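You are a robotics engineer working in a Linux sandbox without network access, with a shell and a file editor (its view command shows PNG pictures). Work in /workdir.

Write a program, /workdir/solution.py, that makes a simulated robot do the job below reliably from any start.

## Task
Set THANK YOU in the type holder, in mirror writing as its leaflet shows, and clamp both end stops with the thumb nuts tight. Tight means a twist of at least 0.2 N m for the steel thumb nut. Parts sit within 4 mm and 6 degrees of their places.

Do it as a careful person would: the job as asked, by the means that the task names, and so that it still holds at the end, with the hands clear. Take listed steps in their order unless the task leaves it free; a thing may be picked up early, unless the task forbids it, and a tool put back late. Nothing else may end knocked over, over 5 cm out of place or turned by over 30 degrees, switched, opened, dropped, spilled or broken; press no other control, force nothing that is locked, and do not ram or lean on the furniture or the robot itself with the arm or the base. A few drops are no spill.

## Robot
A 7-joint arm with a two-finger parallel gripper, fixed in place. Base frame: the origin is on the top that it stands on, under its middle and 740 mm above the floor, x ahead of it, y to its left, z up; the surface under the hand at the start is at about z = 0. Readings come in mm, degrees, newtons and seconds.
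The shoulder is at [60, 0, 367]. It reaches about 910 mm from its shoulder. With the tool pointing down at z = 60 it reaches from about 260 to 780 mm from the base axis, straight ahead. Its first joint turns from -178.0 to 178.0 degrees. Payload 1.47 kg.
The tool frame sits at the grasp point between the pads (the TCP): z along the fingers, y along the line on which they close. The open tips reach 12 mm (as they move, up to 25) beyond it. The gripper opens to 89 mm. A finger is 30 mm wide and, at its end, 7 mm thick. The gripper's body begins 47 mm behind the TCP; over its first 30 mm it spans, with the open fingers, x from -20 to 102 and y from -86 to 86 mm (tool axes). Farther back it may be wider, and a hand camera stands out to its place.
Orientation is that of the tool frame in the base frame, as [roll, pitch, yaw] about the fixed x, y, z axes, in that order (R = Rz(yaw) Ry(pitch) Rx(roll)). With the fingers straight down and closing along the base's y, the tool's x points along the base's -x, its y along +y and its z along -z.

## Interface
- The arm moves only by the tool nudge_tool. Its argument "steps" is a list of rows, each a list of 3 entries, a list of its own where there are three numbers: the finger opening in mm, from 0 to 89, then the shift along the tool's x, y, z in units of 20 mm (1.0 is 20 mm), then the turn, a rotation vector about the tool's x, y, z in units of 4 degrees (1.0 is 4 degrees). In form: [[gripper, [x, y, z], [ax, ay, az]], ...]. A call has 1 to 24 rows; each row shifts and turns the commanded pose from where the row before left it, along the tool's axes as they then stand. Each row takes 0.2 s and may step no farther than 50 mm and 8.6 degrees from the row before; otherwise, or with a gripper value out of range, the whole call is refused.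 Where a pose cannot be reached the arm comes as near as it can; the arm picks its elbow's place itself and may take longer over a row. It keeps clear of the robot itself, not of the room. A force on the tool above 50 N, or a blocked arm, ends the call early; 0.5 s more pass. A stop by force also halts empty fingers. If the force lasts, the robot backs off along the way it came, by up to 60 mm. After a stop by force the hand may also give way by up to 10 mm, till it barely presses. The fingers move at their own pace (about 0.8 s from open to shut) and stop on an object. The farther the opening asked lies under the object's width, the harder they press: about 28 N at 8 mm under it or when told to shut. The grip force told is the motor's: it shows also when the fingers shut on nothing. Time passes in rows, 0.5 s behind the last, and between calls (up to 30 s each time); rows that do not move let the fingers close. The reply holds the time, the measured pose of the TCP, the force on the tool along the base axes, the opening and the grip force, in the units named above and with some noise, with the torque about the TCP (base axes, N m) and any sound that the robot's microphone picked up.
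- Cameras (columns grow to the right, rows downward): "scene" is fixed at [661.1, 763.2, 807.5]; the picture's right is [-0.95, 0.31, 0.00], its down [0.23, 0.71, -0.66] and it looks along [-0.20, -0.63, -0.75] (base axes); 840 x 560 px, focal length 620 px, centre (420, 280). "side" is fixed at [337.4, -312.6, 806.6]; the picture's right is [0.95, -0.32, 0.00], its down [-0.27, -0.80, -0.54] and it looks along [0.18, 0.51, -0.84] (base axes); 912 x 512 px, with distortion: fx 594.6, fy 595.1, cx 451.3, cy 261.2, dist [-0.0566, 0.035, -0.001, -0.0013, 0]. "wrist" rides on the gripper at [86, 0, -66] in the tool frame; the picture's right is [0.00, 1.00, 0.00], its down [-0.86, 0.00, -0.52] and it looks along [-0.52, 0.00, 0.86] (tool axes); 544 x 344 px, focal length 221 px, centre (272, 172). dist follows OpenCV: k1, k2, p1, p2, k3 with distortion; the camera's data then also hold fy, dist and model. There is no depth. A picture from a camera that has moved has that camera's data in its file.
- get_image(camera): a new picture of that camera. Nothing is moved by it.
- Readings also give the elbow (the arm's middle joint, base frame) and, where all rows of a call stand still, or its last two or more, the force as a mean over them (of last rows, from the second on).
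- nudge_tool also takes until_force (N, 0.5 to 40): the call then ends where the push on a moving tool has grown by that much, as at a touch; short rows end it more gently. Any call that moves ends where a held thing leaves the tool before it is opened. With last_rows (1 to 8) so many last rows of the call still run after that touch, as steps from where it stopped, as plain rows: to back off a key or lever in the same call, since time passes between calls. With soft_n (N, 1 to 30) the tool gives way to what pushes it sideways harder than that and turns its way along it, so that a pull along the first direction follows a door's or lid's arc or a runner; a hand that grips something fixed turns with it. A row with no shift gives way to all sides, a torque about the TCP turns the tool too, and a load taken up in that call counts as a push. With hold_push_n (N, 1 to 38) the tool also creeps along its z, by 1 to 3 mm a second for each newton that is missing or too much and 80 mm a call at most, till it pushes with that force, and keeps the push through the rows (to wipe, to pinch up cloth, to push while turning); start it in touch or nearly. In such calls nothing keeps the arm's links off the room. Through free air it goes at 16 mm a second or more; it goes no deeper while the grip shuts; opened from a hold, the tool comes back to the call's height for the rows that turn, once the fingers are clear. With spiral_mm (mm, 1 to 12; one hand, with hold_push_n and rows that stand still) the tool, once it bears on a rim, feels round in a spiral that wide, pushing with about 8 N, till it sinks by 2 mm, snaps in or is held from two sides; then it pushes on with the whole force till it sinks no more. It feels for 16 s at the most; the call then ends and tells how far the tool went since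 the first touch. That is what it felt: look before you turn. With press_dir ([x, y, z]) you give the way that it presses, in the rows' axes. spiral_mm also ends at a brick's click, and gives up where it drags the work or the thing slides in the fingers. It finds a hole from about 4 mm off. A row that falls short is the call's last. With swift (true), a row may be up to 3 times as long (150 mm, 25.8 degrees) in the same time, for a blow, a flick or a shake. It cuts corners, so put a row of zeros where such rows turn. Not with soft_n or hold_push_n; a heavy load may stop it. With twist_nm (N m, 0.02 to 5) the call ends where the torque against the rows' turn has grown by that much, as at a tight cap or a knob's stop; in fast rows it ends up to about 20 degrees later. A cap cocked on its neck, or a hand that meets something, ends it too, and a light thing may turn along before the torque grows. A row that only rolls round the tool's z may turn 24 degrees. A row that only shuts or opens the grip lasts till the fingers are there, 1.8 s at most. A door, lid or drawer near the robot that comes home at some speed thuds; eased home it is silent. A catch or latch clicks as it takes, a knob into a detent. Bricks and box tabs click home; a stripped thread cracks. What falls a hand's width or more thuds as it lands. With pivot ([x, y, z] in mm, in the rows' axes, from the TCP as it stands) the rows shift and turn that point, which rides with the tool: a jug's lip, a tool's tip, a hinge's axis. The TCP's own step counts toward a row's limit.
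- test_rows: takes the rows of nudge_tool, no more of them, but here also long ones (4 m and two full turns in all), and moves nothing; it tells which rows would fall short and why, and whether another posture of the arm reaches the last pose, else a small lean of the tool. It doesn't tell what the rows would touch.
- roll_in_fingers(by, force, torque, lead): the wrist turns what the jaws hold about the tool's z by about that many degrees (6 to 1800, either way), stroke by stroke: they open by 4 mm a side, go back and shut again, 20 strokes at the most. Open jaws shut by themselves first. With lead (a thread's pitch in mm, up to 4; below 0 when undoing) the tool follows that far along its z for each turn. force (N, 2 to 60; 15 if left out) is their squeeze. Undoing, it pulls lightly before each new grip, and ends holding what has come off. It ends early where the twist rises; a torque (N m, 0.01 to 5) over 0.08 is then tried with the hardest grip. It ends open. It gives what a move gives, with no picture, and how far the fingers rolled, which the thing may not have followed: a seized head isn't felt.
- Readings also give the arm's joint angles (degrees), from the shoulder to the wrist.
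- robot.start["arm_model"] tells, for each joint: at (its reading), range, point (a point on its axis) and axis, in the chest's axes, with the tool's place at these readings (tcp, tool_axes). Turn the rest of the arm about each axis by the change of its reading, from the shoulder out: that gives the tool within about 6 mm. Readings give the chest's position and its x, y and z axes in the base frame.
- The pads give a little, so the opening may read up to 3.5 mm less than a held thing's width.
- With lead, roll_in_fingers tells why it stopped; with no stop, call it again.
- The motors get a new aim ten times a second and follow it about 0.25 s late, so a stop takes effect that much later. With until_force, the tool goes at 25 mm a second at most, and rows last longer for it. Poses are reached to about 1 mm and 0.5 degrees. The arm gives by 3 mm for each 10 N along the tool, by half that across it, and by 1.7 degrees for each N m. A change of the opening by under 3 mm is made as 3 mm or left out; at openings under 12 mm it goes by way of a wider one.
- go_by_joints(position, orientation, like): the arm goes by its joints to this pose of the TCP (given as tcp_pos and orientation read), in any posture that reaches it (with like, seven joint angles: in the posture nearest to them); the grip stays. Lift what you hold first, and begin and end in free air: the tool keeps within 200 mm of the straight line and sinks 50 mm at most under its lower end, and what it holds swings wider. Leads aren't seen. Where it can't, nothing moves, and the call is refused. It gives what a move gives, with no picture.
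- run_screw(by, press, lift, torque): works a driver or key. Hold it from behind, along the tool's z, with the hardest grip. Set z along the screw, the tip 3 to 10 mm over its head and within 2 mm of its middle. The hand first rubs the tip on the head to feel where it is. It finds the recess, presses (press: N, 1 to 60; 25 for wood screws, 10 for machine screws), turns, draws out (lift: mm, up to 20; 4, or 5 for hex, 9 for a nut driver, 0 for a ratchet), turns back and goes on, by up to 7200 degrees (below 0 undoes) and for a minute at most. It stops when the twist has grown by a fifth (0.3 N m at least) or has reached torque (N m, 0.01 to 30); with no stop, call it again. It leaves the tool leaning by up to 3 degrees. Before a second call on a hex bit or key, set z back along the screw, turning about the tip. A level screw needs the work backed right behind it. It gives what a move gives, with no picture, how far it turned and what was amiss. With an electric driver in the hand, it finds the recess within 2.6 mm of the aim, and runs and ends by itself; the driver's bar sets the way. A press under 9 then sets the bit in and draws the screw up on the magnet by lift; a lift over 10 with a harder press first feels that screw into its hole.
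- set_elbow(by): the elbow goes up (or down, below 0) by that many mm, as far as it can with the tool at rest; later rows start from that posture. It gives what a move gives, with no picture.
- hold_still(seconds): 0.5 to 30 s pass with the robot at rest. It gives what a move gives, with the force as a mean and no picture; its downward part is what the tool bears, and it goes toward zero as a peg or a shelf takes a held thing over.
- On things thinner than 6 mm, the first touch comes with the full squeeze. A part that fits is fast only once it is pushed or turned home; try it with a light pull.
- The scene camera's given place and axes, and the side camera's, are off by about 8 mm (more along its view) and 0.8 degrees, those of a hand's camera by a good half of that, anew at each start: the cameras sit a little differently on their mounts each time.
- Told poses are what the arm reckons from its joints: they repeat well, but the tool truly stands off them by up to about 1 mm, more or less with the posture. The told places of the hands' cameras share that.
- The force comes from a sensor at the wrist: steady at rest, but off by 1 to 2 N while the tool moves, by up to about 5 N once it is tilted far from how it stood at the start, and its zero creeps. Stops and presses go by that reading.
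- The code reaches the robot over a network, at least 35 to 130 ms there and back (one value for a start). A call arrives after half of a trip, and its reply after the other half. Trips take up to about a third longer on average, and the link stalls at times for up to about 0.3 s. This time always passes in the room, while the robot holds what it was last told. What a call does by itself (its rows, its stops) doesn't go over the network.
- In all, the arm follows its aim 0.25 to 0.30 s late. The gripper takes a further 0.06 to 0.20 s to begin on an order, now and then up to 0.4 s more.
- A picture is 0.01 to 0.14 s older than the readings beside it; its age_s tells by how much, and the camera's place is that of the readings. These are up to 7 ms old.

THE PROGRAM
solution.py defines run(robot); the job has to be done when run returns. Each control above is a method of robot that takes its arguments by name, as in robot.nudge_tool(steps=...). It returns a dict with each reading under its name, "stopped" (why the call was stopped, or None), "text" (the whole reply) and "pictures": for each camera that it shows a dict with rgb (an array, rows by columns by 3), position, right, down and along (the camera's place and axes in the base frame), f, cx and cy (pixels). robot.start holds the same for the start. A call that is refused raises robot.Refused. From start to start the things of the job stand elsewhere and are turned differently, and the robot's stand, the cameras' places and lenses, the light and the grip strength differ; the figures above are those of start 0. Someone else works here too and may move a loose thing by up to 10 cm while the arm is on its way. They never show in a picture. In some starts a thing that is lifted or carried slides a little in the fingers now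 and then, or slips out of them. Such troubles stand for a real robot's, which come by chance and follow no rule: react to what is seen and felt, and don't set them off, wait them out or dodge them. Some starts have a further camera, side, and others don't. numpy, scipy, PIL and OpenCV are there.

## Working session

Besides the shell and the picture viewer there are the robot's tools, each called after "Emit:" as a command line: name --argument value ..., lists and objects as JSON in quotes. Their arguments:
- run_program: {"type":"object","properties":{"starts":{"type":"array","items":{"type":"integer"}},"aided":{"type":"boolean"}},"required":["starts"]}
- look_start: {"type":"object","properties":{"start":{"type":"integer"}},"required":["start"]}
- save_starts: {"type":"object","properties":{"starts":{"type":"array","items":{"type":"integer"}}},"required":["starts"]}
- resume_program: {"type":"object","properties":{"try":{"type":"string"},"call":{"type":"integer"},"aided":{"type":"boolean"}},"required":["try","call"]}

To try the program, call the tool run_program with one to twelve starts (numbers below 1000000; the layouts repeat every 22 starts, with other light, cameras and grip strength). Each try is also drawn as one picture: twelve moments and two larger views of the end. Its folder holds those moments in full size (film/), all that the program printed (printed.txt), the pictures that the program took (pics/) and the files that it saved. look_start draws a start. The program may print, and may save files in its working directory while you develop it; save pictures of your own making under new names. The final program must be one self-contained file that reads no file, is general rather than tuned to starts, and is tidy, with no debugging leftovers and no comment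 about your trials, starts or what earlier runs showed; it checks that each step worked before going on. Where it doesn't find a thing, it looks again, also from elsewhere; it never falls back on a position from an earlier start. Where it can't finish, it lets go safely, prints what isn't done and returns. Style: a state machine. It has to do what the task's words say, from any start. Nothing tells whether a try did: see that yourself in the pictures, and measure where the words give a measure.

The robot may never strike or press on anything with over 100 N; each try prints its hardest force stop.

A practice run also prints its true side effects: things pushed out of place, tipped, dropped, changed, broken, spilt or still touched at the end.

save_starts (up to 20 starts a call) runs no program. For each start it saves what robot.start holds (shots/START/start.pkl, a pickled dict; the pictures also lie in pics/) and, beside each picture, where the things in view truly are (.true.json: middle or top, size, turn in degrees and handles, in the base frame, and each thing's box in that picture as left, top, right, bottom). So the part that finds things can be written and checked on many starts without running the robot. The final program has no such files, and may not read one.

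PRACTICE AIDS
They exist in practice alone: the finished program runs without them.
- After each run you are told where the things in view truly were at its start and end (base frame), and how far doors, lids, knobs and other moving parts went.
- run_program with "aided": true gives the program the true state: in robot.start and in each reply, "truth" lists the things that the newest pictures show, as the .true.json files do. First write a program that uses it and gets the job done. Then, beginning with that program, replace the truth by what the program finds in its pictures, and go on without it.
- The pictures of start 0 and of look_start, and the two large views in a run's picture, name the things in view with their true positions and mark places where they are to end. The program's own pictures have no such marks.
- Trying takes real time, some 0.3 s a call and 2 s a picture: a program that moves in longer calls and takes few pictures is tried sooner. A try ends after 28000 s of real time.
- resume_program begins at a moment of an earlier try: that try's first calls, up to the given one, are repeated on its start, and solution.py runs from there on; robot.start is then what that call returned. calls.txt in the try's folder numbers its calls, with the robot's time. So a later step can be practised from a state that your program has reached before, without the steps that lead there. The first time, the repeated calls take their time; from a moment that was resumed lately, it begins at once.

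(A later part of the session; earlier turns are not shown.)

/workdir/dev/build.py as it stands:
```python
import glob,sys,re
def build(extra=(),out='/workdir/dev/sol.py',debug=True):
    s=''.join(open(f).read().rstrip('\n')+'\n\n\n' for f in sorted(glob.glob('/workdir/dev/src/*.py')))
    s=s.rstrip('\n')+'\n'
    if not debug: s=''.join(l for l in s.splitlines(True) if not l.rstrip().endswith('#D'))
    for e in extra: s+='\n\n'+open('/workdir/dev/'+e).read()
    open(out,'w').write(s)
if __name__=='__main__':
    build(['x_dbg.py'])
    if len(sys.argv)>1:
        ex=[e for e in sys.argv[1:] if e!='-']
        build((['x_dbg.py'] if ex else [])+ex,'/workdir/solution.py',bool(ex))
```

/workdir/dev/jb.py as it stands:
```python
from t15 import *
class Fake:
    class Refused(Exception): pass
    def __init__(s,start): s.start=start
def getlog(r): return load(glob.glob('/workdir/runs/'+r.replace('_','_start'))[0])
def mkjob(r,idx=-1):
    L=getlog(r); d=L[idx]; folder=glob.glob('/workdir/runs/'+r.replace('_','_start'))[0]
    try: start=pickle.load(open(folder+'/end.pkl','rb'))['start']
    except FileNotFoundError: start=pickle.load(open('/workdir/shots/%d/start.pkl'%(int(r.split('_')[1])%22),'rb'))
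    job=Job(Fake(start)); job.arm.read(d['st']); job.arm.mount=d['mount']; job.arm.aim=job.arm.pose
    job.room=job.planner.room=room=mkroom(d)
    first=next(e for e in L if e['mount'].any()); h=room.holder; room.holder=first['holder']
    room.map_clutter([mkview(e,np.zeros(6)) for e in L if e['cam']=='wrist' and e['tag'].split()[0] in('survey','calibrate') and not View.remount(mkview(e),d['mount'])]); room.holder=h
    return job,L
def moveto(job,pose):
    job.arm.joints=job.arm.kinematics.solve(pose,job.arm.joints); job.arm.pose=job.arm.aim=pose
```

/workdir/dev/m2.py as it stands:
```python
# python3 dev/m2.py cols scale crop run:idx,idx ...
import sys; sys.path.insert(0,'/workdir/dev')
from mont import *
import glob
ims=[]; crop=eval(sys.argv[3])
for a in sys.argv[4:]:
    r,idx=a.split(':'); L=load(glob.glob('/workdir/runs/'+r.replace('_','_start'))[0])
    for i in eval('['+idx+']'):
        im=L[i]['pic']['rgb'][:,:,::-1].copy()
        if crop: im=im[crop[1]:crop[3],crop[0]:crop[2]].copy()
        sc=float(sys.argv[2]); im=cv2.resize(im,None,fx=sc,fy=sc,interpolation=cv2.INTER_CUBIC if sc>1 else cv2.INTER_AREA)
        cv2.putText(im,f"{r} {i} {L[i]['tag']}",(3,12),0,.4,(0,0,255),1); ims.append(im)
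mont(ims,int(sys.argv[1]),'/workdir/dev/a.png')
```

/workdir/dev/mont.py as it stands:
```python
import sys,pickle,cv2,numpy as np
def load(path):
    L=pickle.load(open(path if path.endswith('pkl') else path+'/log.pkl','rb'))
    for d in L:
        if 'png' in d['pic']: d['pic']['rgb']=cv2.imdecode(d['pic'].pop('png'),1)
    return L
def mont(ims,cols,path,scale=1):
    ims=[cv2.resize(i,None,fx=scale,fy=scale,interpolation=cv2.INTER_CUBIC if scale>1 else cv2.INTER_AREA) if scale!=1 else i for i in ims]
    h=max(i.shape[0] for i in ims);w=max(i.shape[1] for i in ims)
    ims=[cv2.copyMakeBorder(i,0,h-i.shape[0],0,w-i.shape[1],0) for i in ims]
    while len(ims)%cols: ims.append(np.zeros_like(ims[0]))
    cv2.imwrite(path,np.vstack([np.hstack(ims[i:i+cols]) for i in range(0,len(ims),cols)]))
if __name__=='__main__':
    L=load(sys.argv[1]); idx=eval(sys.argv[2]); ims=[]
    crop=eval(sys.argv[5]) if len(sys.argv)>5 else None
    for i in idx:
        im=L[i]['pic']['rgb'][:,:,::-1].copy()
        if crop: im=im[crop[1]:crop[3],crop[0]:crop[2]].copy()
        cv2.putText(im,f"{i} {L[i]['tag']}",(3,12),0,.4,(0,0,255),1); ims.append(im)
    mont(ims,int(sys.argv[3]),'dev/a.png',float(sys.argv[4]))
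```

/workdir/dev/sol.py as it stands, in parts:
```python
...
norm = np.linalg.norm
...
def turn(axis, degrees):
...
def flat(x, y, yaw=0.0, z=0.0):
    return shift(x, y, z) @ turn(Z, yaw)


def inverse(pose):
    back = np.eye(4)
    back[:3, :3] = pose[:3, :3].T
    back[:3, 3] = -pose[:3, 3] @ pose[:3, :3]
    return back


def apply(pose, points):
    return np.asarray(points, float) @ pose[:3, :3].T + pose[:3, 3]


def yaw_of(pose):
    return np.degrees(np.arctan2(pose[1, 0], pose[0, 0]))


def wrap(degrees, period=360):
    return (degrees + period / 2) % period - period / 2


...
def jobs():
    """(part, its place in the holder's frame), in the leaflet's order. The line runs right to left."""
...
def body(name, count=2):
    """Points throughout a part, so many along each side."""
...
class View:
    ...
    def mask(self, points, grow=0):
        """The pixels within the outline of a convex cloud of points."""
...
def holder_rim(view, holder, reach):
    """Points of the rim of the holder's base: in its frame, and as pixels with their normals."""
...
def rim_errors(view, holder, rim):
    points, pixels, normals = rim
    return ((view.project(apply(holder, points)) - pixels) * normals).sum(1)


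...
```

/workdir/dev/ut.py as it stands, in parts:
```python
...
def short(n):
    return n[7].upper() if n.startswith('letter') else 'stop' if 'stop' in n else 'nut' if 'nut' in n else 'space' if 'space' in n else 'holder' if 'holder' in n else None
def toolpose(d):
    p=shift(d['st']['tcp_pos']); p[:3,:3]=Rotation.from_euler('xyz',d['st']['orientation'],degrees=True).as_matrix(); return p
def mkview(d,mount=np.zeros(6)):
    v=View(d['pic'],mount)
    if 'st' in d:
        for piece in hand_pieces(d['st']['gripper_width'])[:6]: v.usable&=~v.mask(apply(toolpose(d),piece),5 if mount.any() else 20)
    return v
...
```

```bash
cd /workdir; for s in 50 51; do echo == $s; grep -n -E "review|^!|holder anew|calibrated" runs/033_start$s/dbg.txt | cut -c1-200 | head -40; done; cat dev/ut.py | head -60; cat dev/x_tap.py 2>/dev/null || cat dev/src/x_tap.py
```

```text
== 50
15:  calibrated [-6.00 3.35 -1.03 0.36 0.27 0.06] <88.4 366.3 0.0|173.6> 0.19 4
60:! 0 the fingers shut on nothing in place of the T
72:! examined T <150.9 415.5 11.5|81.3> [-0.00 -0.00 1.00] 0.36 3
80:! 0 the T lies awkwardly
91:! examined T <101.6 474.2 11.5|81.7> [0.00 0.00 1.00] 0.31 3
104:! 0 the T has slid in the fingers
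114:! examined T <-1.4 474.8 11.5|173.5> [-0.00 0.00 1.00] 0.32 3
182:! felt N [-5.30 0.67 0.36] stopped in row 4: it sank and bears again, or is held from two sides; the commanded pose is now the measured one
193:! 4 the K lies awkwardly
204:! examined K <201.4 599.6 11.5|-131.1> [-0.00 0.00 1.00] 0.38 3
228:! 5 the space lies awkwardly
238:! examined space <324.7 200.9 9.5|122.9> [0.00 -0.00 1.00] 0.19 3
309:review U <162.3 358.1 107.1|173.9>
312:  review 2 [0, 0, 0, 0, 0, 0, 0, 0, 0]
323:! 9 the stop slipped out of the fingers
340:! examined stop <305.3 451.8 7.5|49.9> [0.00 0.00 1.00] 0.31 3
344:review stop <298.1 441.4 85.6|86.7>
347:  review 2 [0, 0, 0, 0, 0, 0, 0, 0, 0]
357:! 9 the stop slipped out of the fingers
371:! examined stop <302.6 463.4 10.5|35.4> [-0.00 -1.00 -0.00] 0.28 3
375:review stop <303.3 476.8 91.0|-50.5>
378:  review 2 [0, 0, 0, 0, 0, 0, 0, 0, 0]
384:! 9 the stop lies awkwardly
395:! examined stop <299.6 450.1 7.5|35.1> [-0.00 -0.00 1.00] 0.29 3
413:! felt stop [-1.46 -0.35 -0.33] stopped in row 4: it sank and bears again, or is held from two sides; the commanded pose is now the measured one
427:! 10 the stop slipped out of the fingers
440:! examined stop <275.8 592.6 7.5|-103.8> [-0.00 0.00 1.00] 0.34 3
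444:review stop <290.9 603.5 85.9|-173.2>
451:  holder anew True <-190.7 331.5 0.0|90.1>
452:  review 2 [None, None, None, None, None, None, None, None, None, None]
453:! 0 the T has left its place
467:! examined T <244.6 -367.6 46.1|-136.8> [-0.49 0.38 -0.78] 0.62 3
472:! examined T <239.1 -413.5 14.9|-90.7> [0.35 0.41 -0.84] 0.61 3
474:! 0 the T was not found
486:! 0 the T was not found
504:! examined T <290.5 -465.8 56.7|13.7> [0.89 -0.44 -0.11] 0.57 2
509:! examined T <356.8 -297.0 25.8|75.7> [-0.96 -0.28 -0.05] 0.64 3
514:! examined T <338.9 -358.2 11.5|-17.2> [-0.00 -0.00 1.00] 0.83 3
516:! 0 the T was not found
532:! examined T <260.5 -350.5 65.8|-135.6> [-0.47 0.77 0.42] 0.54 3
== 51
15:  calibrated [-1.36 3.53 9.10 -0.08 0.05 -0.23] <108.0 437.5 0.0|100.0> 0.19 4
119:! 3 the N slipped out of the fingers
131:! examined N <272.2 6.9 8.0|91.1> [-1.00 -0.00 0.00] 0.19 3
135:review N <278.6 -2.6 91.5|120.5>
138:  review 2 [0, 0, 0]
144:! 3 the N lies awkwardly
154:! examined N <375.0 148.9 8.0|59.0> [-1.00 -0.00 0.00] 0.21 3
162:! 3 the N lies awkwardly
171:! examined N <399.4 450.7 11.5|-31.7> [0.00 0.00 1.00] 0.33 3
230:! 6 the Y lies awkwardly
241:! examined Y <200.8 600.1 11.5|108.7> [-0.00 0.00 1.00] 0.31 3
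271:! 7 the O slipped out of the fingers
282:! examined O <116.7 269.2 9.0|39.1> [1.00 -0.00 0.00] 0.20 3
286:review O <145.4 278.4 81.7|-166.6>
289:  review 2 [0, 0, 0, 0, 0, 0, 0]
295:! 7 the O lies awkwardly
306:! examined O <203.3 499.6 11.5|176.8> [0.00 -0.00 1.00] 0.24 3
343:review U <121.2 364.1 105.9|99.9>
346:  review 2 [0, 0, 0, 0, 0, 0, 0, 0, 0]
366:! 10 the stop is no longer where it was seen
379:! examined stop <334.3 7.0 7.5|76.7> [0.00 -0.00 1.00] 0.30 3
391:! 10 the stop slipped out of the fingers
403:! examined stop <346.1 -1.6 10.5|51.2> [-0.00 1.00 0.00] 0.26 3
407:review stop <339.3 9.8 90.2|-23.3>
410:  review 2 [0, 0, 0, 0, 0, 0, 0, 0, 0, None]
411:! 9 the stop has left its place
417:! 9 the stop lies awkwardly
432:! examined stop <375.4 349.7 7.5|-38.3> [0.00 -0.00 1.00] 0.30 3
449:! felt stop [-1.67 -0.46 14.50] None
453:! felt stop [-0.54 0.02 14.32] stopped in row 4: it sank and bears again, or is held from two sides; the commanded pose is now the measured one
456:! felt stop [-1.49 -0.95 13.65] None
460:! felt stop [-0.15 -0.15 13.66] stopped in row 4: it sank and bears again, or is held from two sides; the commanded pose is now the measured one
462:! 9 the stop does not go into its place
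473:! examined stop <0.1 524.8 7.5|99.7> [0.00 0.00 1.00] 0.26 3
477:review stop <-11.6 525.0 84.4|5.0>
480:  review 2 [0, 0, 0, 0, 0, 0, 0, 0, 0]
496:! felt stop [-0.37 2.07 14.93] stopped in row 4: it sank and bears again, or is held from two sides; the commanded pose is now the measured one
500:! felt stop [0.19 1.43 14.68] stopped in row 4: it sank and bears again, or is held from two sides; the commanded pose is now the measured one
503:! felt stop [-1.33 1.17 13.97] None
506:! felt stop [-0.86 0.98 13.40] None
import sys,pickle,time,glob; sys.path.insert(0,'/workdir/dev')
from sol import *
from mont import mont,load
np.set_printoptions(precision=2,suppress=True,linewidth=200)
def short(n):
    return n[7].upper() if n.startswith('letter') else 'stop' if 'stop' in n else 'nut' if 'nut' in n else 'space' if 'space' in n else 'holder' if 'holder' in n else None
def toolpose(d):
    p=shift(d['st']['tcp_pos']); p[:3,:3]=Rotation.from_euler('xyz',d['st']['orientation'],degrees=True).as_matrix(); return p
def mkview(d,mount=np.zeros(6)):
    v=View(d['pic'],mount)
    if 'st' in d:
        for piece in hand_pieces(d['st']['gripper_width'])[:6]: v.usable&=~v.mask(apply(toolpose(d),piece),5 if mount.any() else 20)
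    return v
def xyy(p): return np.r_[p[:2,3],yaw_of(p)]
import pickle,traceback,time
LOG=[]; SEEN=set()
class Tap:
    def __init__(s,r): s.r=r; s.start=r.start; s.Refused=r.Refused; s.last=r.start; s.n=0; s.job=None
    def __getattr__(s,n):
        def f(**k):
            s.n+=1
            try: r=getattr(s.r,n)(**k)
            except s.r.Refused as e: dbg('  REFUSED',n,str(e)[:150]); raise
            if n=='get_image':
                p=dict(r['pictures'][k['camera']]); p['png']=cv2.imencode('.png',p.pop('rgb'))[1]
                LOG.append(dict(pic=p,truth=r.get('truth'),tag=STATE[0],cam=k['camera'],mount=s.job.arm.mount.copy(),holder=s.job.room.holder,grasp=s.job.grasp and s.job.grasp.tool,things=[(t.name,t.pose) for t in s.job.room.things],built=len(s.job.room.built),leaflet=s.job.room.leaflet,
                    st={a:b for a,b in s.last.items() if a not in('pictures','truth','arm_model')}))
                dbg('  pic',len(LOG)-1,'call',s.n)
            elif 'tcp_pos' in r:
                s.last=r
                if r['stopped']: dbg('  stopped',n,r['stopped'][:62],r['tcp_pos'],r['wrist_force'])
                if 'hear' in r['text'] or 'sound' in r['text']: dbg('  SOUND',[l for l in r['text'].split('\n') if 'hear' in l or 'sound' in l])
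            return r
        return f
STATE=['']
def run(robot):
    tap=Tap(robot); job=tap.job=Job(tap)
    try: job.run()
    except Exception: traceback.print_exc(); dbg(traceback.format_exc())
    dbg('END clock',tap.last['clock'],'calls',tap.n,'pics',len(LOG),'cpu',time.process_time())
    pickle.dump(LOG,open('log.pkl','wb')); pickle.dump(dict(start={k:v for k,v in robot.start.items() if k!='pictures'},last={k:v for k,v in tap.last.items() if k!='pictures'}),open('end.pkl','wb')); open('dbg.txt','w').write('\n'.join(DBG)+'\n')
    print('; '.join(l[2:40].replace('the ','') for l in DBG if l.startswith('!') and not l.startswith(('! felt','! exam')) and 'awkw' not in l)[-300:])
```

```bash
cd /workdir; sed -n 484,487p runs/033_start45/dbg.txt; sed -n 492,495p runs/033_start57/dbg.txt; sed -n 459,462p runs/033_start58/dbg.txt; sed -n 444,452p runs/033_start50/dbg.txt; sed -n 407,410p runs/033_start51/dbg.txt
```

```text
review nut <303.6 356.1 107.8|-164.1>
  pic 115 call 581
  pic 116 call 583
  review 2 [0, 0, 0, 0, 0, 0, 0, 0, 0, None, None, None, 0]
review nut <63.6 304.7 108.0|-137.7>
  pic 118 call 582
  pic 119 call 584
  review 2 [0, 0, 0, 0, 0, 0, 0, 0, 0, 0, None, 0, None]
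review nut <286.0 220.1 108.1|177.9>
  pic 106 call 583
  pic 107 call 585
  review 2 [0, 0, 0, 0, 0, 0, 0, 0, 0, None, 0, None, None]
review stop <290.9 603.5 85.9|-173.2>
  pic 115 call 398
  pic 116 call 400
  pic 117 call 402
  pic 118 call 404
  pic 119 call 406
  pic 120 call 408
  holder anew True <-190.7 331.5 0.0|90.1>
  review 2 [None, None, None, None, None, None, None, None, None, None]
review stop <339.3 9.8 90.2|-23.3>
  pic 107 call 377
  pic 108 call 379
  review 2 [0, 0, 0, 0, 0, 0, 0, 0, 0, None]
```

```bash
cd /workdir; python3 dev/m2.py 3 1 None 033_45:115,116 033_57:118,119 033_58:106,107 033_50:115,116 033_51:107,108
```

```text
(no output)
```

View /workdir/dev/a.png

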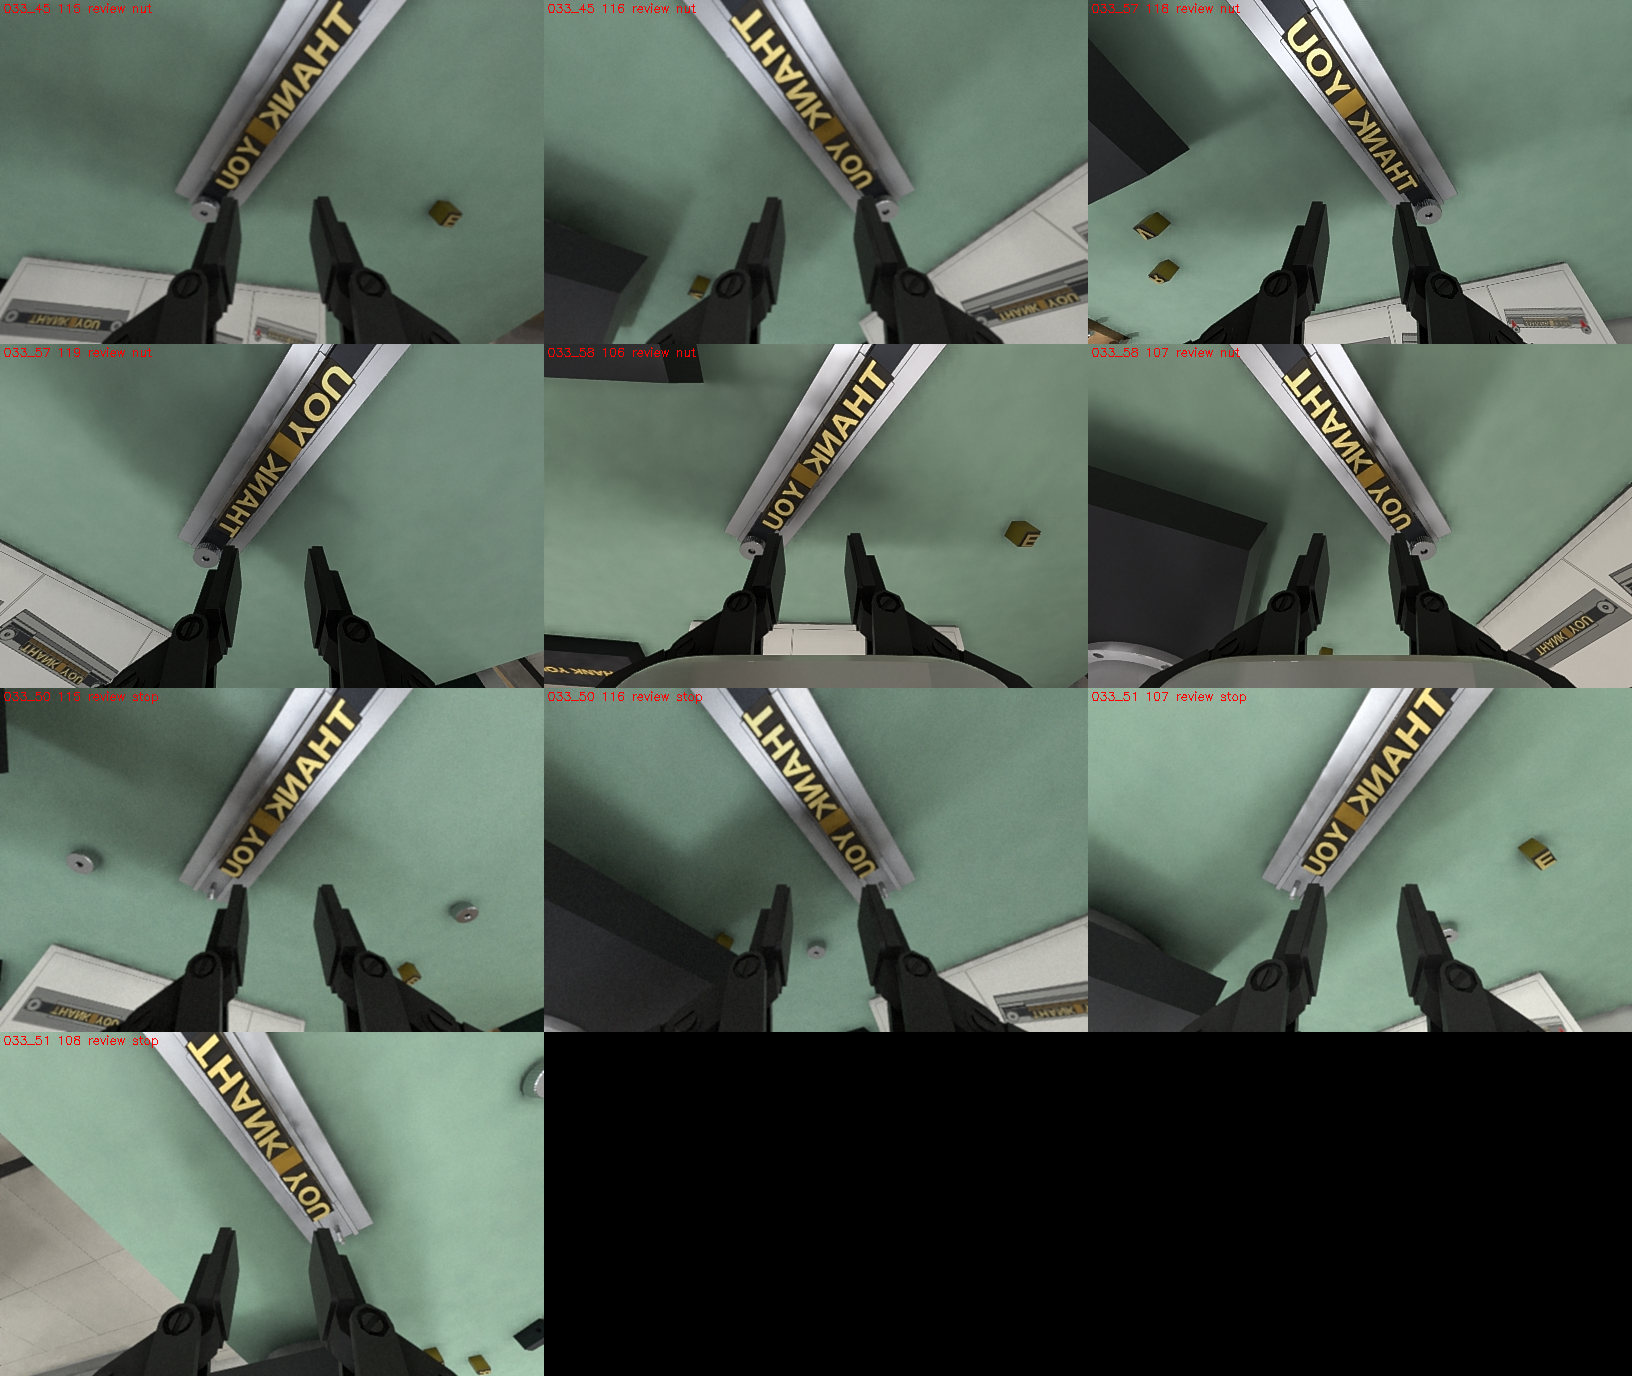

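```bash
cd /workdir; grep -n -v -E "^  pic|    read|look at|^inspect" runs/033_start55/dbg.txt | cut -c1-170 | head -90
```

```text
1:survey None <258.2 300.9 245.6|-179.9>
3:  leaflet <575.0 -44.0 0.0|-44.0> 0.97
9:  holder <346.0 73.5 0.0|45.0> 1.00 5
10:calibrate None <184.8 -400.0 329.8|17.3>
15:  calibrated [-2.38 4.89 0.63 0.79 -0.03 -0.13] <347.4 78.2 0.0|45.1> 0.23 4
61:  things None[156, -46] nut[344, -53] O[422, 40] U[500, 81] A[585, 157] T[530, 198] E[555, 246] K[527, 338] Y[496, 301] nut[411, 316] stop[655, 270] space[209, 78] R[1
62:choose None <340.6 -126.0 105.8|-30.2>
63:make_room None <340.6 -126.0 105.8|-30.2>
64:  pull <347.4 78.2 40.6|45.1> <358.7 66.9 40.6|50.1>
65:  pulled 33.60 <359.2 65.7 39.1|49.7> [-12.10 3.90 5.30]
70:  holder anew True <359.3 67.3 0.0|49.9>
71:! 0 the holder stands in the way of the hand
72:choose None <333.9 66.1 124.2|-8.9>
73:approach T <333.9 66.1 124.2|-8.9>
75:  measured 0.67 <-1.8 0.9 0.0|-4.4> True 37.00 0
76:! 0 the T is no longer where it was seen
77:search T <539.3 196.9 85.6|-8.9>
80:  stray [529.07 197.02 7.00] 1.71
81:examine T <531.0 197.5 200.5|-89.0>
85:  stray [529.87 195.42 12.00] 2.59
86:  stray [563.47 217.02 50.00] 0.73
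87:  stray [493.87 214.62 50.00] 0.71
88:! examined T <529.7 195.6 11.5|170.8> [0.00 -0.00 1.00] 0.49 3
90:  things None[156, -46] nut[344, -53] O[422, 40] U[500, 81] A[585, 157] E[555, 246] K[527, 338] Y[496, 301] nut[411, 316] stop[655, 270] space[209, 78] R[141, -171] st
91:choose T <539.9 190.9 85.6|151.0>
92:approach T <539.9 190.9 85.6|151.0>
94:  measured 0.19 <-1.9 1.1 0.0|-1.0> True 37.00 0
95:take T <538.2 193.8 85.4|170.9>
97:  gripped -0.20 0.29 [-0.35 -1.02 0.00]
98:carry T <540.4 192.3 80.8|169.9>
100:  slide 0 0.94
101:  holder <-1.1 -0.2 0.0|-0.1>
102:insert_type T <398.3 111.3 85.3|49.8>
103:  stopped nudge_tool stopped in row 10: the force on the tool changed by as much as [395.3, 108.0, 60.5] [-0.4, 0.1, -0.4]
104:  down [-3.90 -0.02 4.95] [-0.40 0.10 -0.40]
105:! felt T [-12.78 0.23 0.04] None
106:  down [-12.78 0.23 0.04] [-0.90 -0.60 9.90]
107:  slid [-1.58 0.85 -0.13] [-0.90 -1.10 4.80]
108:check T <395.7 110.9 103.9|49.6>
110:choose T <395.7 110.9 103.9|49.6>
111:search H <395.7 110.9 103.9|49.6>
119:  stray [158.82 -43.67 12.00] 2.72
120:  stray [-211.18 -563.67 7.00] 1.00
121:  stray [-161.18 -543.67 50.00] 1.00
122:examine H <190.7 -398.6 330.2|18.1>
125:  stray [159.62 -47.67 12.00] 1.67
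126:  stray [190.82 -74.07 50.00] 0.92
127:! examined H <160.6 -47.1 11.5|133.7> [0.00 -0.00 1.00] 0.23 2
129:  things nut[344, -53] O[422, 40] U[500, 81] A[585, 157] E[555, 246] K[527, 338] Y[496, 301] nut[411, 316] stop[655, 270] space[209, 78] R[141, -171] stop[369, -141] 
130:choose H <180.5 -71.5 142.4|-52.0>
131:approach H <180.5 -71.5 142.4|-52.0>
133:  measured 0.37 <1.0 2.6 0.0|0.5> False 32.00 -35.00
134:take H <195.6 -13.4 73.1|43.9>
135:! 1 the H lies awkwardly
136:set_down H <171.5 -34.7 76.7|44.0>
137:  stopped nudge_tool stopped in row 20: the force on the tool changed by as much as [264.1, -211.9, 31.6] [-0.5, -0.2, 0.0]
138:  put <250.2 -225.4 10.9|134.1> [-0.00 -0.00 1.00]
139:examine H <283.9 -191.1 72.7|44.0>
143:  stray [251.03 -224.56 12.00] 2.51
144:  stray [229.43 -258.16 50.00] 0.67
145:  stray [289.43 -210.16 50.00] 0.58
146:! examined H <252.1 -224.3 11.5|134.4> [0.00 -0.00 1.00] 0.42 3
148:  things nut[344, -53] O[422, 40] U[500, 81] A[585, 157] E[555, 246] K[527, 338] Y[496, 301] nut[411, 316] stop[655, 270] space[209, 78] R[141, -171] stop[369, -141] 
149:choose H <253.0 -214.0 89.7|-101.0>
150:approach H <253.0 -214.0 89.7|-101.0>
152:  measured 0.19 <1.5 0.2 0.0|-0.6> True 37.00 0
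153:take H <258.1 -230.6 86.4|-45.5>
155:  gripped -0.20 0.29 [-2.26 -0.90 0.00]
156:carry H <256.6 -229.5 80.5|-46.2>
158:  slide 0 0.93
159:  holder <0.0 -1.6 0.0|-0.3>
160:insert_type H <384.5 98.4 85.1|-130.2>
161:  stopped nudge_tool stopped in row 14: the force on the tool changed by as much as [383.0, 93.6, 55.2] [-0.3, -0.1, 0.6]
162:  down [-4.11 0.07 -0.10] [-0.30 -0.10 0.60]
163:  slid [-0.41 0.14 -0.06] [-1.50 0.40 0.50]
164:check H <384.4 96.2 105.7|-130.1>
166:choose H <384.4 96.2 105.7|-130.1>
167:approach A <384.4 96.2 105.7|-130.1>
169:  measured 0.25 <-5.1 -1.1 0.0|-0.8> True 37.00 0
170:! 2 the A has moved
171:approach A <579.3 153.6 85.8|29.9>
173:  measured 0.21 <0.1 0.4 0.0|-0.0> True 37.00 0
174:take A <574.5 149.8 85.2|29.3>
176:  gripped -0.20 0.30 [-1.05 -1.03 -0.00]
177:carry A <574.5 149.7 80.4|28.8>
179:  slide 0 0.94
180:  holder None
185:  holder anew True <358.2 65.8 0.0|49.9>
186:! 2 the holder is not where it was
187:carry A <334.2 68.4 123.3|-12.1>
```

```bash
cd /workdir; python3 dev/m2.py 2 1 None 033_50:117,118,119,120
```

```text
(no output)
```

View /workdir/dev/a.png

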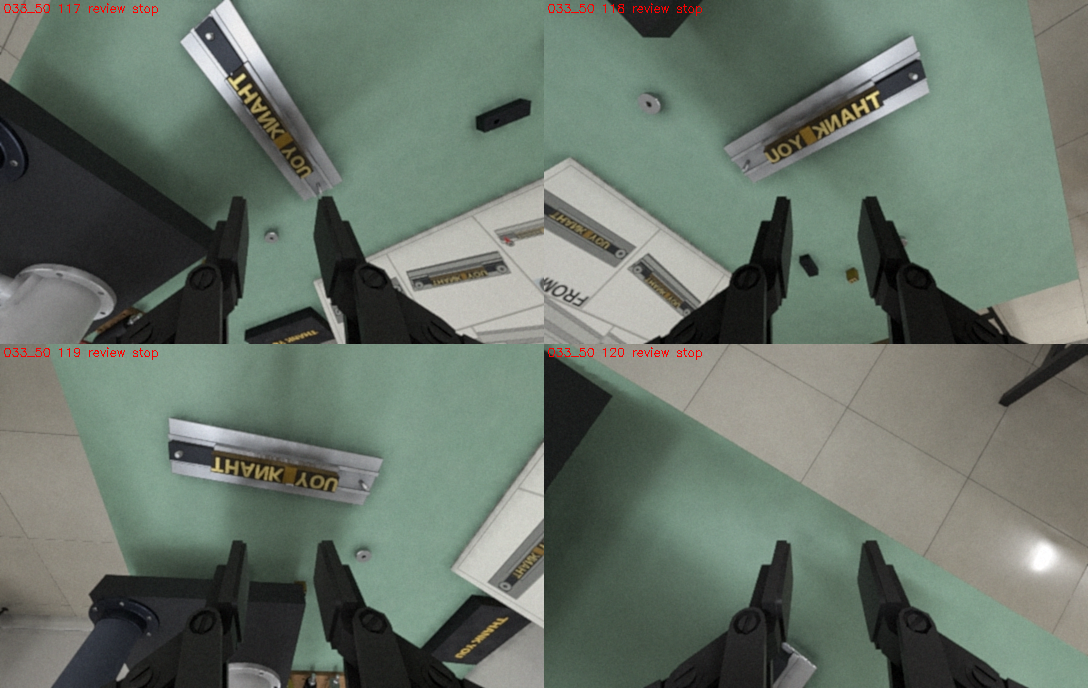

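```bash
cd /workdir; sed -n 177,200p runs/033_start55/dbg.txt | cut -c1-150; sed -n 98,112p runs/033_start55/dbg.txt | cut -c1-150;  sed -n 156,166p runs/033_start55/dbg.txt | cut -c1-150
```

```text
carry A <574.5 149.7 80.4|28.8>
  pic 54 call 153
  slide 0 0.94
  holder None
  pic 55 call 155
  pic 56 call 157
  pic 57 call 159
  pic 58 call 161
  holder anew True <358.2 65.8 0.0|49.9>
! 2 the holder is not where it was
carry A <334.2 68.4 123.3|-12.1>
  pic 59 call 163
  slide 0 0.95
  holder None
  pic 60 call 165
  pic 61 call 167
  pic 62 call 169
  pic 63 call 171
  holder anew True <358.2 65.6 0.0|50.0>
! 2 the holder is not where it was
carry A <329.5 68.1 124.2|-9.6>
  pic 64 call 173
  slide 0 0.94
  holder None
carry T <540.4 192.3 80.8|169.9>
  pic 32 call 81
  slide 0 0.94
  holder <-1.1 -0.2 0.0|-0.1>
insert_type T <398.3 111.3 85.3|49.8>
  stopped nudge_tool stopped in row 10: the force on the tool changed by as much as [395.3, 108.0, 60.5] [-0.4, 0.1, -0.4]
  down [-3.90 -0.02 4.95] [-0.40 0.10 -0.40]
! felt T [-12.78 0.23 0.04] None
  down [-12.78 0.23 0.04] [-0.90 -0.60 9.90]
  slid [-1.58 0.85 -0.13] [-0.90 -1.10 4.80]
check T <395.7 110.9 103.9|49.6>
  pic 33 call 90
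choose T <395.7 110.9 103.9|49.6>
search H <395.7 110.9 103.9|49.6>
  pic 34 call 92
carry H <256.6 -229.5 80.5|-46.2>
  pic 49 call 134
  slide 0 0.93
  holder <0.0 -1.6 0.0|-0.3>
insert_type H <384.5 98.4 85.1|-130.2>
  stopped nudge_tool stopped in row 14: the force on the tool changed by as much as [383.0, 93.6, 55.2] [-0.3, -0.1, 0.6]
  down [-4.11 0.07 -0.10] [-0.30 -0.10 0.60]
  slid [-0.41 0.14 -0.06] [-1.50 0.40 0.50]
check H <384.4 96.2 105.7|-130.1>
  pic 50 call 141
choose H <384.4 96.2 105.7|-130.1>
```

```bash
cd /workdir; python3 dev/build.py x_tap.py; cat > dev/t21.py <<'E'
from jb import *
ims=[]
for r,idx in (('033_55',32),('033_55',49),('033_55',54),('033_55',59),('033_50',116),('033_55',33)):
    L=getlog(r); d=L[idx]; v=mkview(d,d['mount']); H=d['holder']
    if d['tag'].startswith('carry'):
        name=d['tag'].split()[1]; v.usable&=~v.mask(apply(toolpose(d)@inverse(d['grasp']),body(name)),4)
    T=[t for t in d['truth'] if short(t['name'])=='holder'][0]
    print(r,idx,xyy(H),T['centre'],T['yaw'],d['mount'])
    start,change=H,np.zeros(3); h=H
    for reach in (8,3):
        rim=holder_rim(v,h,reach)
        change = least_squares(lambda c: np.r_[rim_errors(v, start @ flat(*c), rim), 0.1 * c],change, loss="soft_l1", f_scale=0.4).x
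        h=start@flat(*change); e=rim_errors(v,h,rim); print('  ',len(rim[0]),change,np.median(abs(e)))
    im=cv2.resize(d['pic']['rgb'][:,:,::-1].copy(),None,fx=1.4,fy=1.4,interpolation=cv2.INTER_CUBIC)
    for p,ee in zip(rim[1],e): cv2.circle(im,tuple(((p+.5)*1.4).astype(int)),1,(0,0,255) if abs(ee)>.8 else (255,0,0),-1)
    ims.append(im)
mont(ims,2,'/workdir/dev/a.png')
E
cd dev; python3 t21.py
```

```text
033_55 32 [359.34  67.32  49.92] [359.0, 66.0, 19.0] -130.0 [-2.38  4.89  0.63  0.79 -0.03 -0.13]
   48 [-1.03 -0.55  0.04] 0.8518943658035472
   51 [-1.1  -0.24 -0.11] 0.6830619769501405
033_55 49 [358.82  66.33  49.81] [359.0, 66.0, 19.0] -130.0 [-2.38  4.89  0.63  0.79 -0.03 -0.13]
   44 [-0.01 -1.49 -0.07] 0.8829850285991425
   47 [ 0.   -1.6  -0.28] 0.7810544968212083
033_55 54 [360.04  65.3   49.53] [359.0, 66.0, 19.0] -130.0 [-2.38  4.89  0.63  0.79 -0.03 -0.13]
   44 [0.01 1.79 0.18] 0.9274347601365167
   48 [-1.3   2.08 -0.  ] 0.9060256573710082
033_55 59 [358.19  65.81  49.89] [359.0, 66.0, 19.0] -130.0 [-2.38  4.89  0.63  0.79 -0.03 -0.13]
   44 [ 0.   -0.   -0.09] 0.9664434334347227
   48 [-0.72  0.17 -0.21] 0.8619930922000658
033_50 116 [ 87.76 366.48 173.77] [88.0, 366.0, 19.0] -6.0 [-6.    3.35 -1.03  0.36  0.27  0.06]
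   86 [-1.62  0.11 -0.05] 0.2299199162225885
   89 [-1.58  0.15 -0.09] 0.20841214153329038
033_55 33 [358.82  66.33  49.81] [359.0, 66.0, 19.0] -130.0 [-2.38  4.89  0.63  0.79 -0.03 -0.13]
   62 [ 0.3  -0.16  0.13] 0.6172715454930535
   63 [ 0.25 -0.16  0.12] 0.5746804717235063
```

View /workdir/dev/a.png

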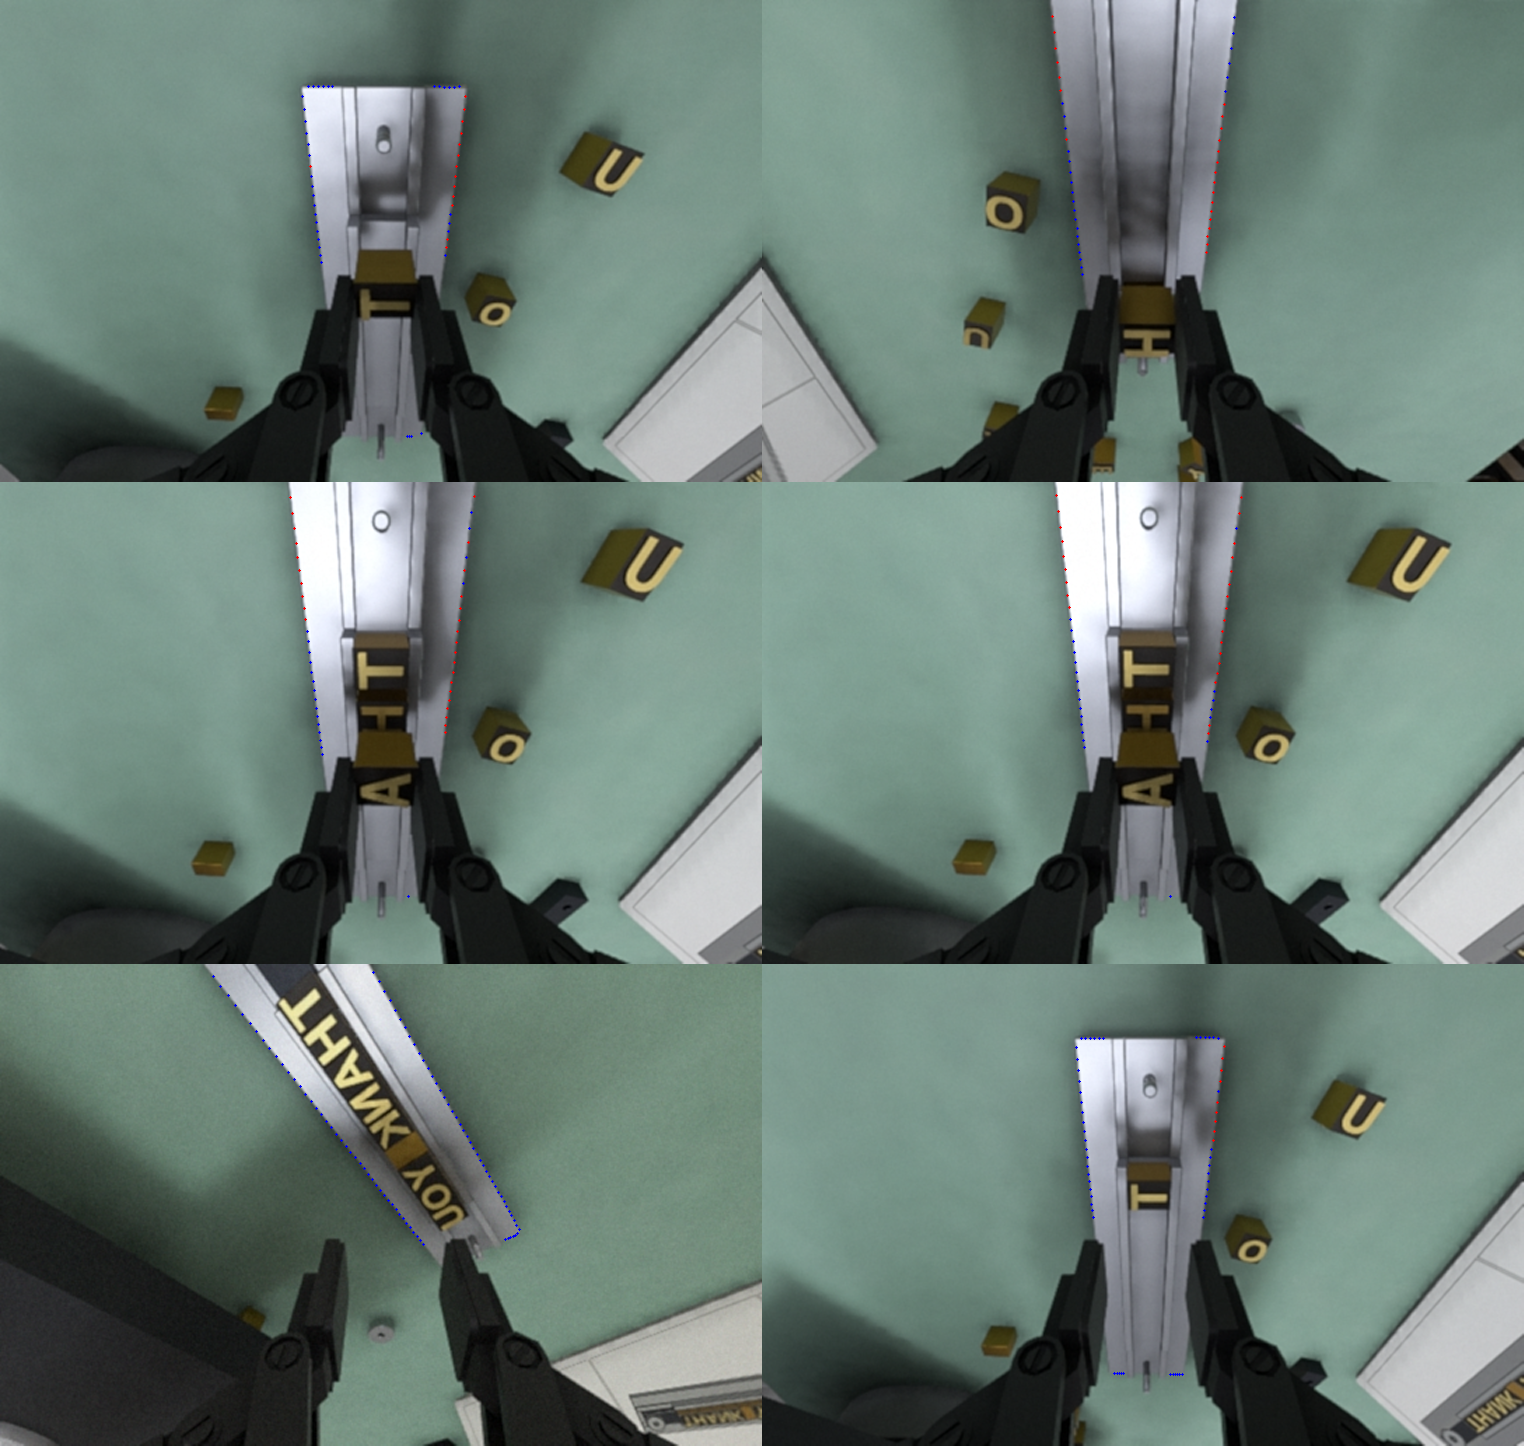

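```bash
cd /workdir; cat dev/t19.py; cat > dev/t22.py <<'E'
from jb import *
import sys
for r in sys.argv[1:]:
    L=getlog(r); print(r,L[-1]['mount'])
    for i,d in enumerate(L):
        st,*n=d['tag'].split()
        if st=='check' and d['truth']:
            h=[t for t in d['truth'] if short(t['name'])=='holder'][0]; H=d['holder']
            Ht=flat(*h['centre'][:2],h['yaw']); Ht=Ht@turn(Z,180*(Ht[:3,0]@H[:3,0]<0))
            name,place=list(jobs())[d['built']]; p=Ht@place
            ts=[t for t in d['truth'] if short(t['name'])==name]
            if ts and name==n[0]:
                t=min(ts,key=lambda t:norm(t['centre']-p[:3,3]))
                print('  ',name,apply(inverse(p),t['centre']).round(1),'holder est',xyy(inverse(Ht)@H),'head',round(wrap(yaw_of(toolpose(d))-yaw_of(Ht))))
E
cd dev; python3 t22.py 033_55 033_51 033_58
```

```text
from jb import *
import sol
def cal(views,holder,start=np.zeros(6),prior=(0.02,0.3),first=16):
    for v in views: v.remount(start)
    def errors(values):
        for view in views: view.remount(values[:6])
        pose = holder @ flat(*values[6:9])
        return np.concatenate([rim_errors(view, pose, rim) + values[9] for view, rim in zip(views, rims)]+ [values * (*[prior[0]]*3, *[prior[1]]*3, 0, 0, 0, 1)])
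    values=np.r_[start,np.zeros(4)]
    for reach in (5,3,3):
        errors(values) if reach<5 else 0
        rims=[holder_rim(v,holder@flat(*values[6:9]),reach) for v in views]
        res=least_squares(errors,values,loss='soft_l1',f_scale=0.4); values=res.x
    sd=np.sqrt(np.diag(np.linalg.inv(res.jac.T@res.jac)))*0.25
    return values,[len(r[0]) for r in rims],sd
def parterr(L,mount):
    E=[]
    for d in L:
        if d['tag'].split()[0] not in('inspect',): continue
        v=mkview(d,mount)
        for t in d['truth']:
            n=short(t['name'])
            if n and len(n)==1:
                p=flat(*t['centre'][:2],t['yaw'],11.5)
                if norm(p[:3,3]-v.place)<260 and v.sample(v.usable,apply(p,body(n)*1.4)).all():
                    s,q=settle([Patch(v,v.mask(apply(p,body(n)),7))],n,p)
                    if s<0.45: E.append((q-p)[:2,3])
    E=np.array(E); return np.sqrt((E**2).sum(1).mean()),len(E)
for r in sys.argv[1:]:
    L=getlog(r); i0=next(i for i,e in enumerate(L) if e['mount'].any()); m=L[i0]['mount']; h=L[i0]['holder']
    W=[d for d in L if d['cam']=='wrist']
    sets=dict(cal=('calibrate',),sur=('calibrate','survey'),all=('calibrate','survey','inspect'))
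    for k,tags in sets.items():
        vs=[mkview(d,m) for d in W if d['tag'].split()[0] in tags and d['built']==0]
        x,n,sd=cal(vs,h,m)
        print(r,k,x[:6],'b %.2f'%x[9],'sd',sd[:6],'err %.2f %d'%parterr(L,x[:6]),n if k=='sur' else '',flush=True)
033_55 [-2.38  4.89  0.63  0.79 -0.03 -0.13]
   T [ 0.8 -0.3  0.5] holder est [ 0.13  0.35 -0.19] head 0
   H [-5.  -0.5  0.5] holder est [ 0.13 -1.25 -0.47] head 180
033_51 [-1.36  3.53  9.1  -0.08  0.05 -0.23]
   T [1.8 0.  0.5] holder est [-0.19 -0.05  0.03] head 0
   H [0.7 0.  0.5] holder est [ 0.05 -0.12 -0.08] head 0
   A [0.6 0.  0.5] holder est [ 0.05  0.3  -0.07] head 0
   N [0.6 0.  0.5] holder est [ 0.05 -0.07 -0.06] head 0
   K [0.5 0.  0.5] holder est [ 0.04 -0.01 -0.05] head 0
   space [ 1.4 -0.3  0.5] holder est [ 0.04 -0.15 -0.17] head 0
   Y [0.  0.6 0.5] holder est [ 0.04  0.21 -0.03] head 0
   O [ 0.3 -0.4  0.5] holder est [ 0.04 -0.01 -0.08] head 0
   U [ 1.2 -0.5  0.5] holder est [ 0.04  0.05 -0.1 ] head 0
   stop [ 0.7 -1.   0.5] holder est [-0.02 -0.06 -0.02] head 0
033_58 [  1.73   7.22 -12.01   0.13  -0.36   0.15]
   T [ 0.1 -0.3  0.5] holder est [ 0.01  0.35 -0.18] head 180
   H [-0.3 -0.1  0.5] holder est [ 0.01  0.45 -0.21] head -180
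   A [0.2 0.1 0.5] holder est [ 0.01  0.5  -0.26] head 180
   N [0.8 0.3 0.5] holder est [ 0.   -0.18 -0.14] head 0
   K [0.5 0.  0.5] holder est [ 0.   -0.09 -0.11] head 0
   space [0.9 0.7 0.5] holder est [ 0.   -0.48 -0.12] head 0
   Y [-0.9  0.4  0.5] holder est [ 0.2   0.05 -0.28] head 180
   O [1.6 0.3 0.5] holder est [ 0.2  -0.17 -0.15] head 0
   U [-1.5  0.6  0.5] holder est [ 0.25  0.01 -0.22] head 179
   stop [-1.2 -0.2  0.5] holder est [ 0.18  0.22 -0.  ] head 0
   stop [ 0.2 -0.5  0.5] holder est [-0.45  0.89 -0.09] head -180
   nut [-0.1 -0.3 -0.5] holder est [ 0.1  -0.1  -0.31] head 59
   nut [ 0.4 -1.2 -0.5] holder est [-0.26  0.5  -0.23] head 30
```

```bash
cd /workdir/dev; cat > t23.py <<'E'
from jb import *
L=getlog('033_55')
for i in (30,31,32,33,47,48,49,50):
    d=L[i]; n=d['tag'].split()[1]; t=[t for t in d['truth'] if short(t['name'])==n]
    tp=toolpose(d)
    print(i,d['tag'],xyy(tp),tp[2,3], [ (x['centre'],x['yaw'],apply(inverse(tp),x['centre']).round(1)) for x in t], None if d['grasp'] is None else inverse(d['grasp'])[:3,3])
E
python3 t23.py; python3 t19.py 033_55; cd ..;  python3 dev/m2.py 3 3 "(200,120,350,280)" 033_55:31,32,48,49,50,53
```

```text
30 approach T [538.2 193.8 170.9] 85.4 [([529.0, 194.0, 12.0], 170.0, array([ 9.1, -1.3, 73.4]))] [ 8.5  -0.   24.28]
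31 take T [540.7 192.1 169.9] 35.5 [([529.0, 193.0, 12.0], 170.0, array([11.6, -1.2, 23.5]))] [ 8.5  -0.   24.28]
32 carry T [398.3 111.3  49.8] 85.3 [([405.0, 119.0, 61.0], 50.0, array([10.1,  0.1, 24.3]))] [ 8.15 -1.02 24.  ]
33 check T [395.7 110.9  49.6] 103.9 [([403.0, 118.0, 32.0], 50.0, array([10.9,  1. , 71.8]))] [ 8.15 -1.02 24.  ]
47 approach H [ 258.1 -230.6  -45.5] 86.4 [([251.0, -225.0, 12.0], 134.0, array([-8.8,  0.6, 74.4]))] [-8.5  -0.   24.28]
48 take H [ 257.3 -229.8  -46.2] 35.2 [([252.0, -224.0, 12.0], 134.0, array([-7.9, -0. , 23.2]))] [-8.5  -0.   24.28]
49 carry H [ 384.5   98.4 -130.2] 85.1 [([388.0, 103.0, 62.0], 50.0, array([-5.7,  0.3, 23.1]))] [-10.76  -0.9   23.7 ]
50 check H [ 384.4   96.2 -130.1] 105.7 [([389.0, 101.0, 32.0], 50.0, array([-6.4, -0.4, 73.7]))] [-10.76  -0.9   23.7 ]
033_55 cal [-1.66  2.98  1.91  0.44 -0.05 -0.21] b 0.19 sd [0.13 0.16 0.09 0.04 0.03 0.03] err 1.54 17 
033_55 sur [-2.26  4.84  0.78  0.8  -0.04 -0.15] b 0.36 sd [0.06 0.06 0.07 0.01 0.01 0.01] err 2.06 17 [130, 130, 121, 65, 41, 130, 84, 107, 92]
033_55 all [-2.06  3.95  0.44  0.66 -0.07 -0.18] b 0.35 sd [0.04 0.04 0.03 0.01 0.01 0.01] err 1.92 17 
```

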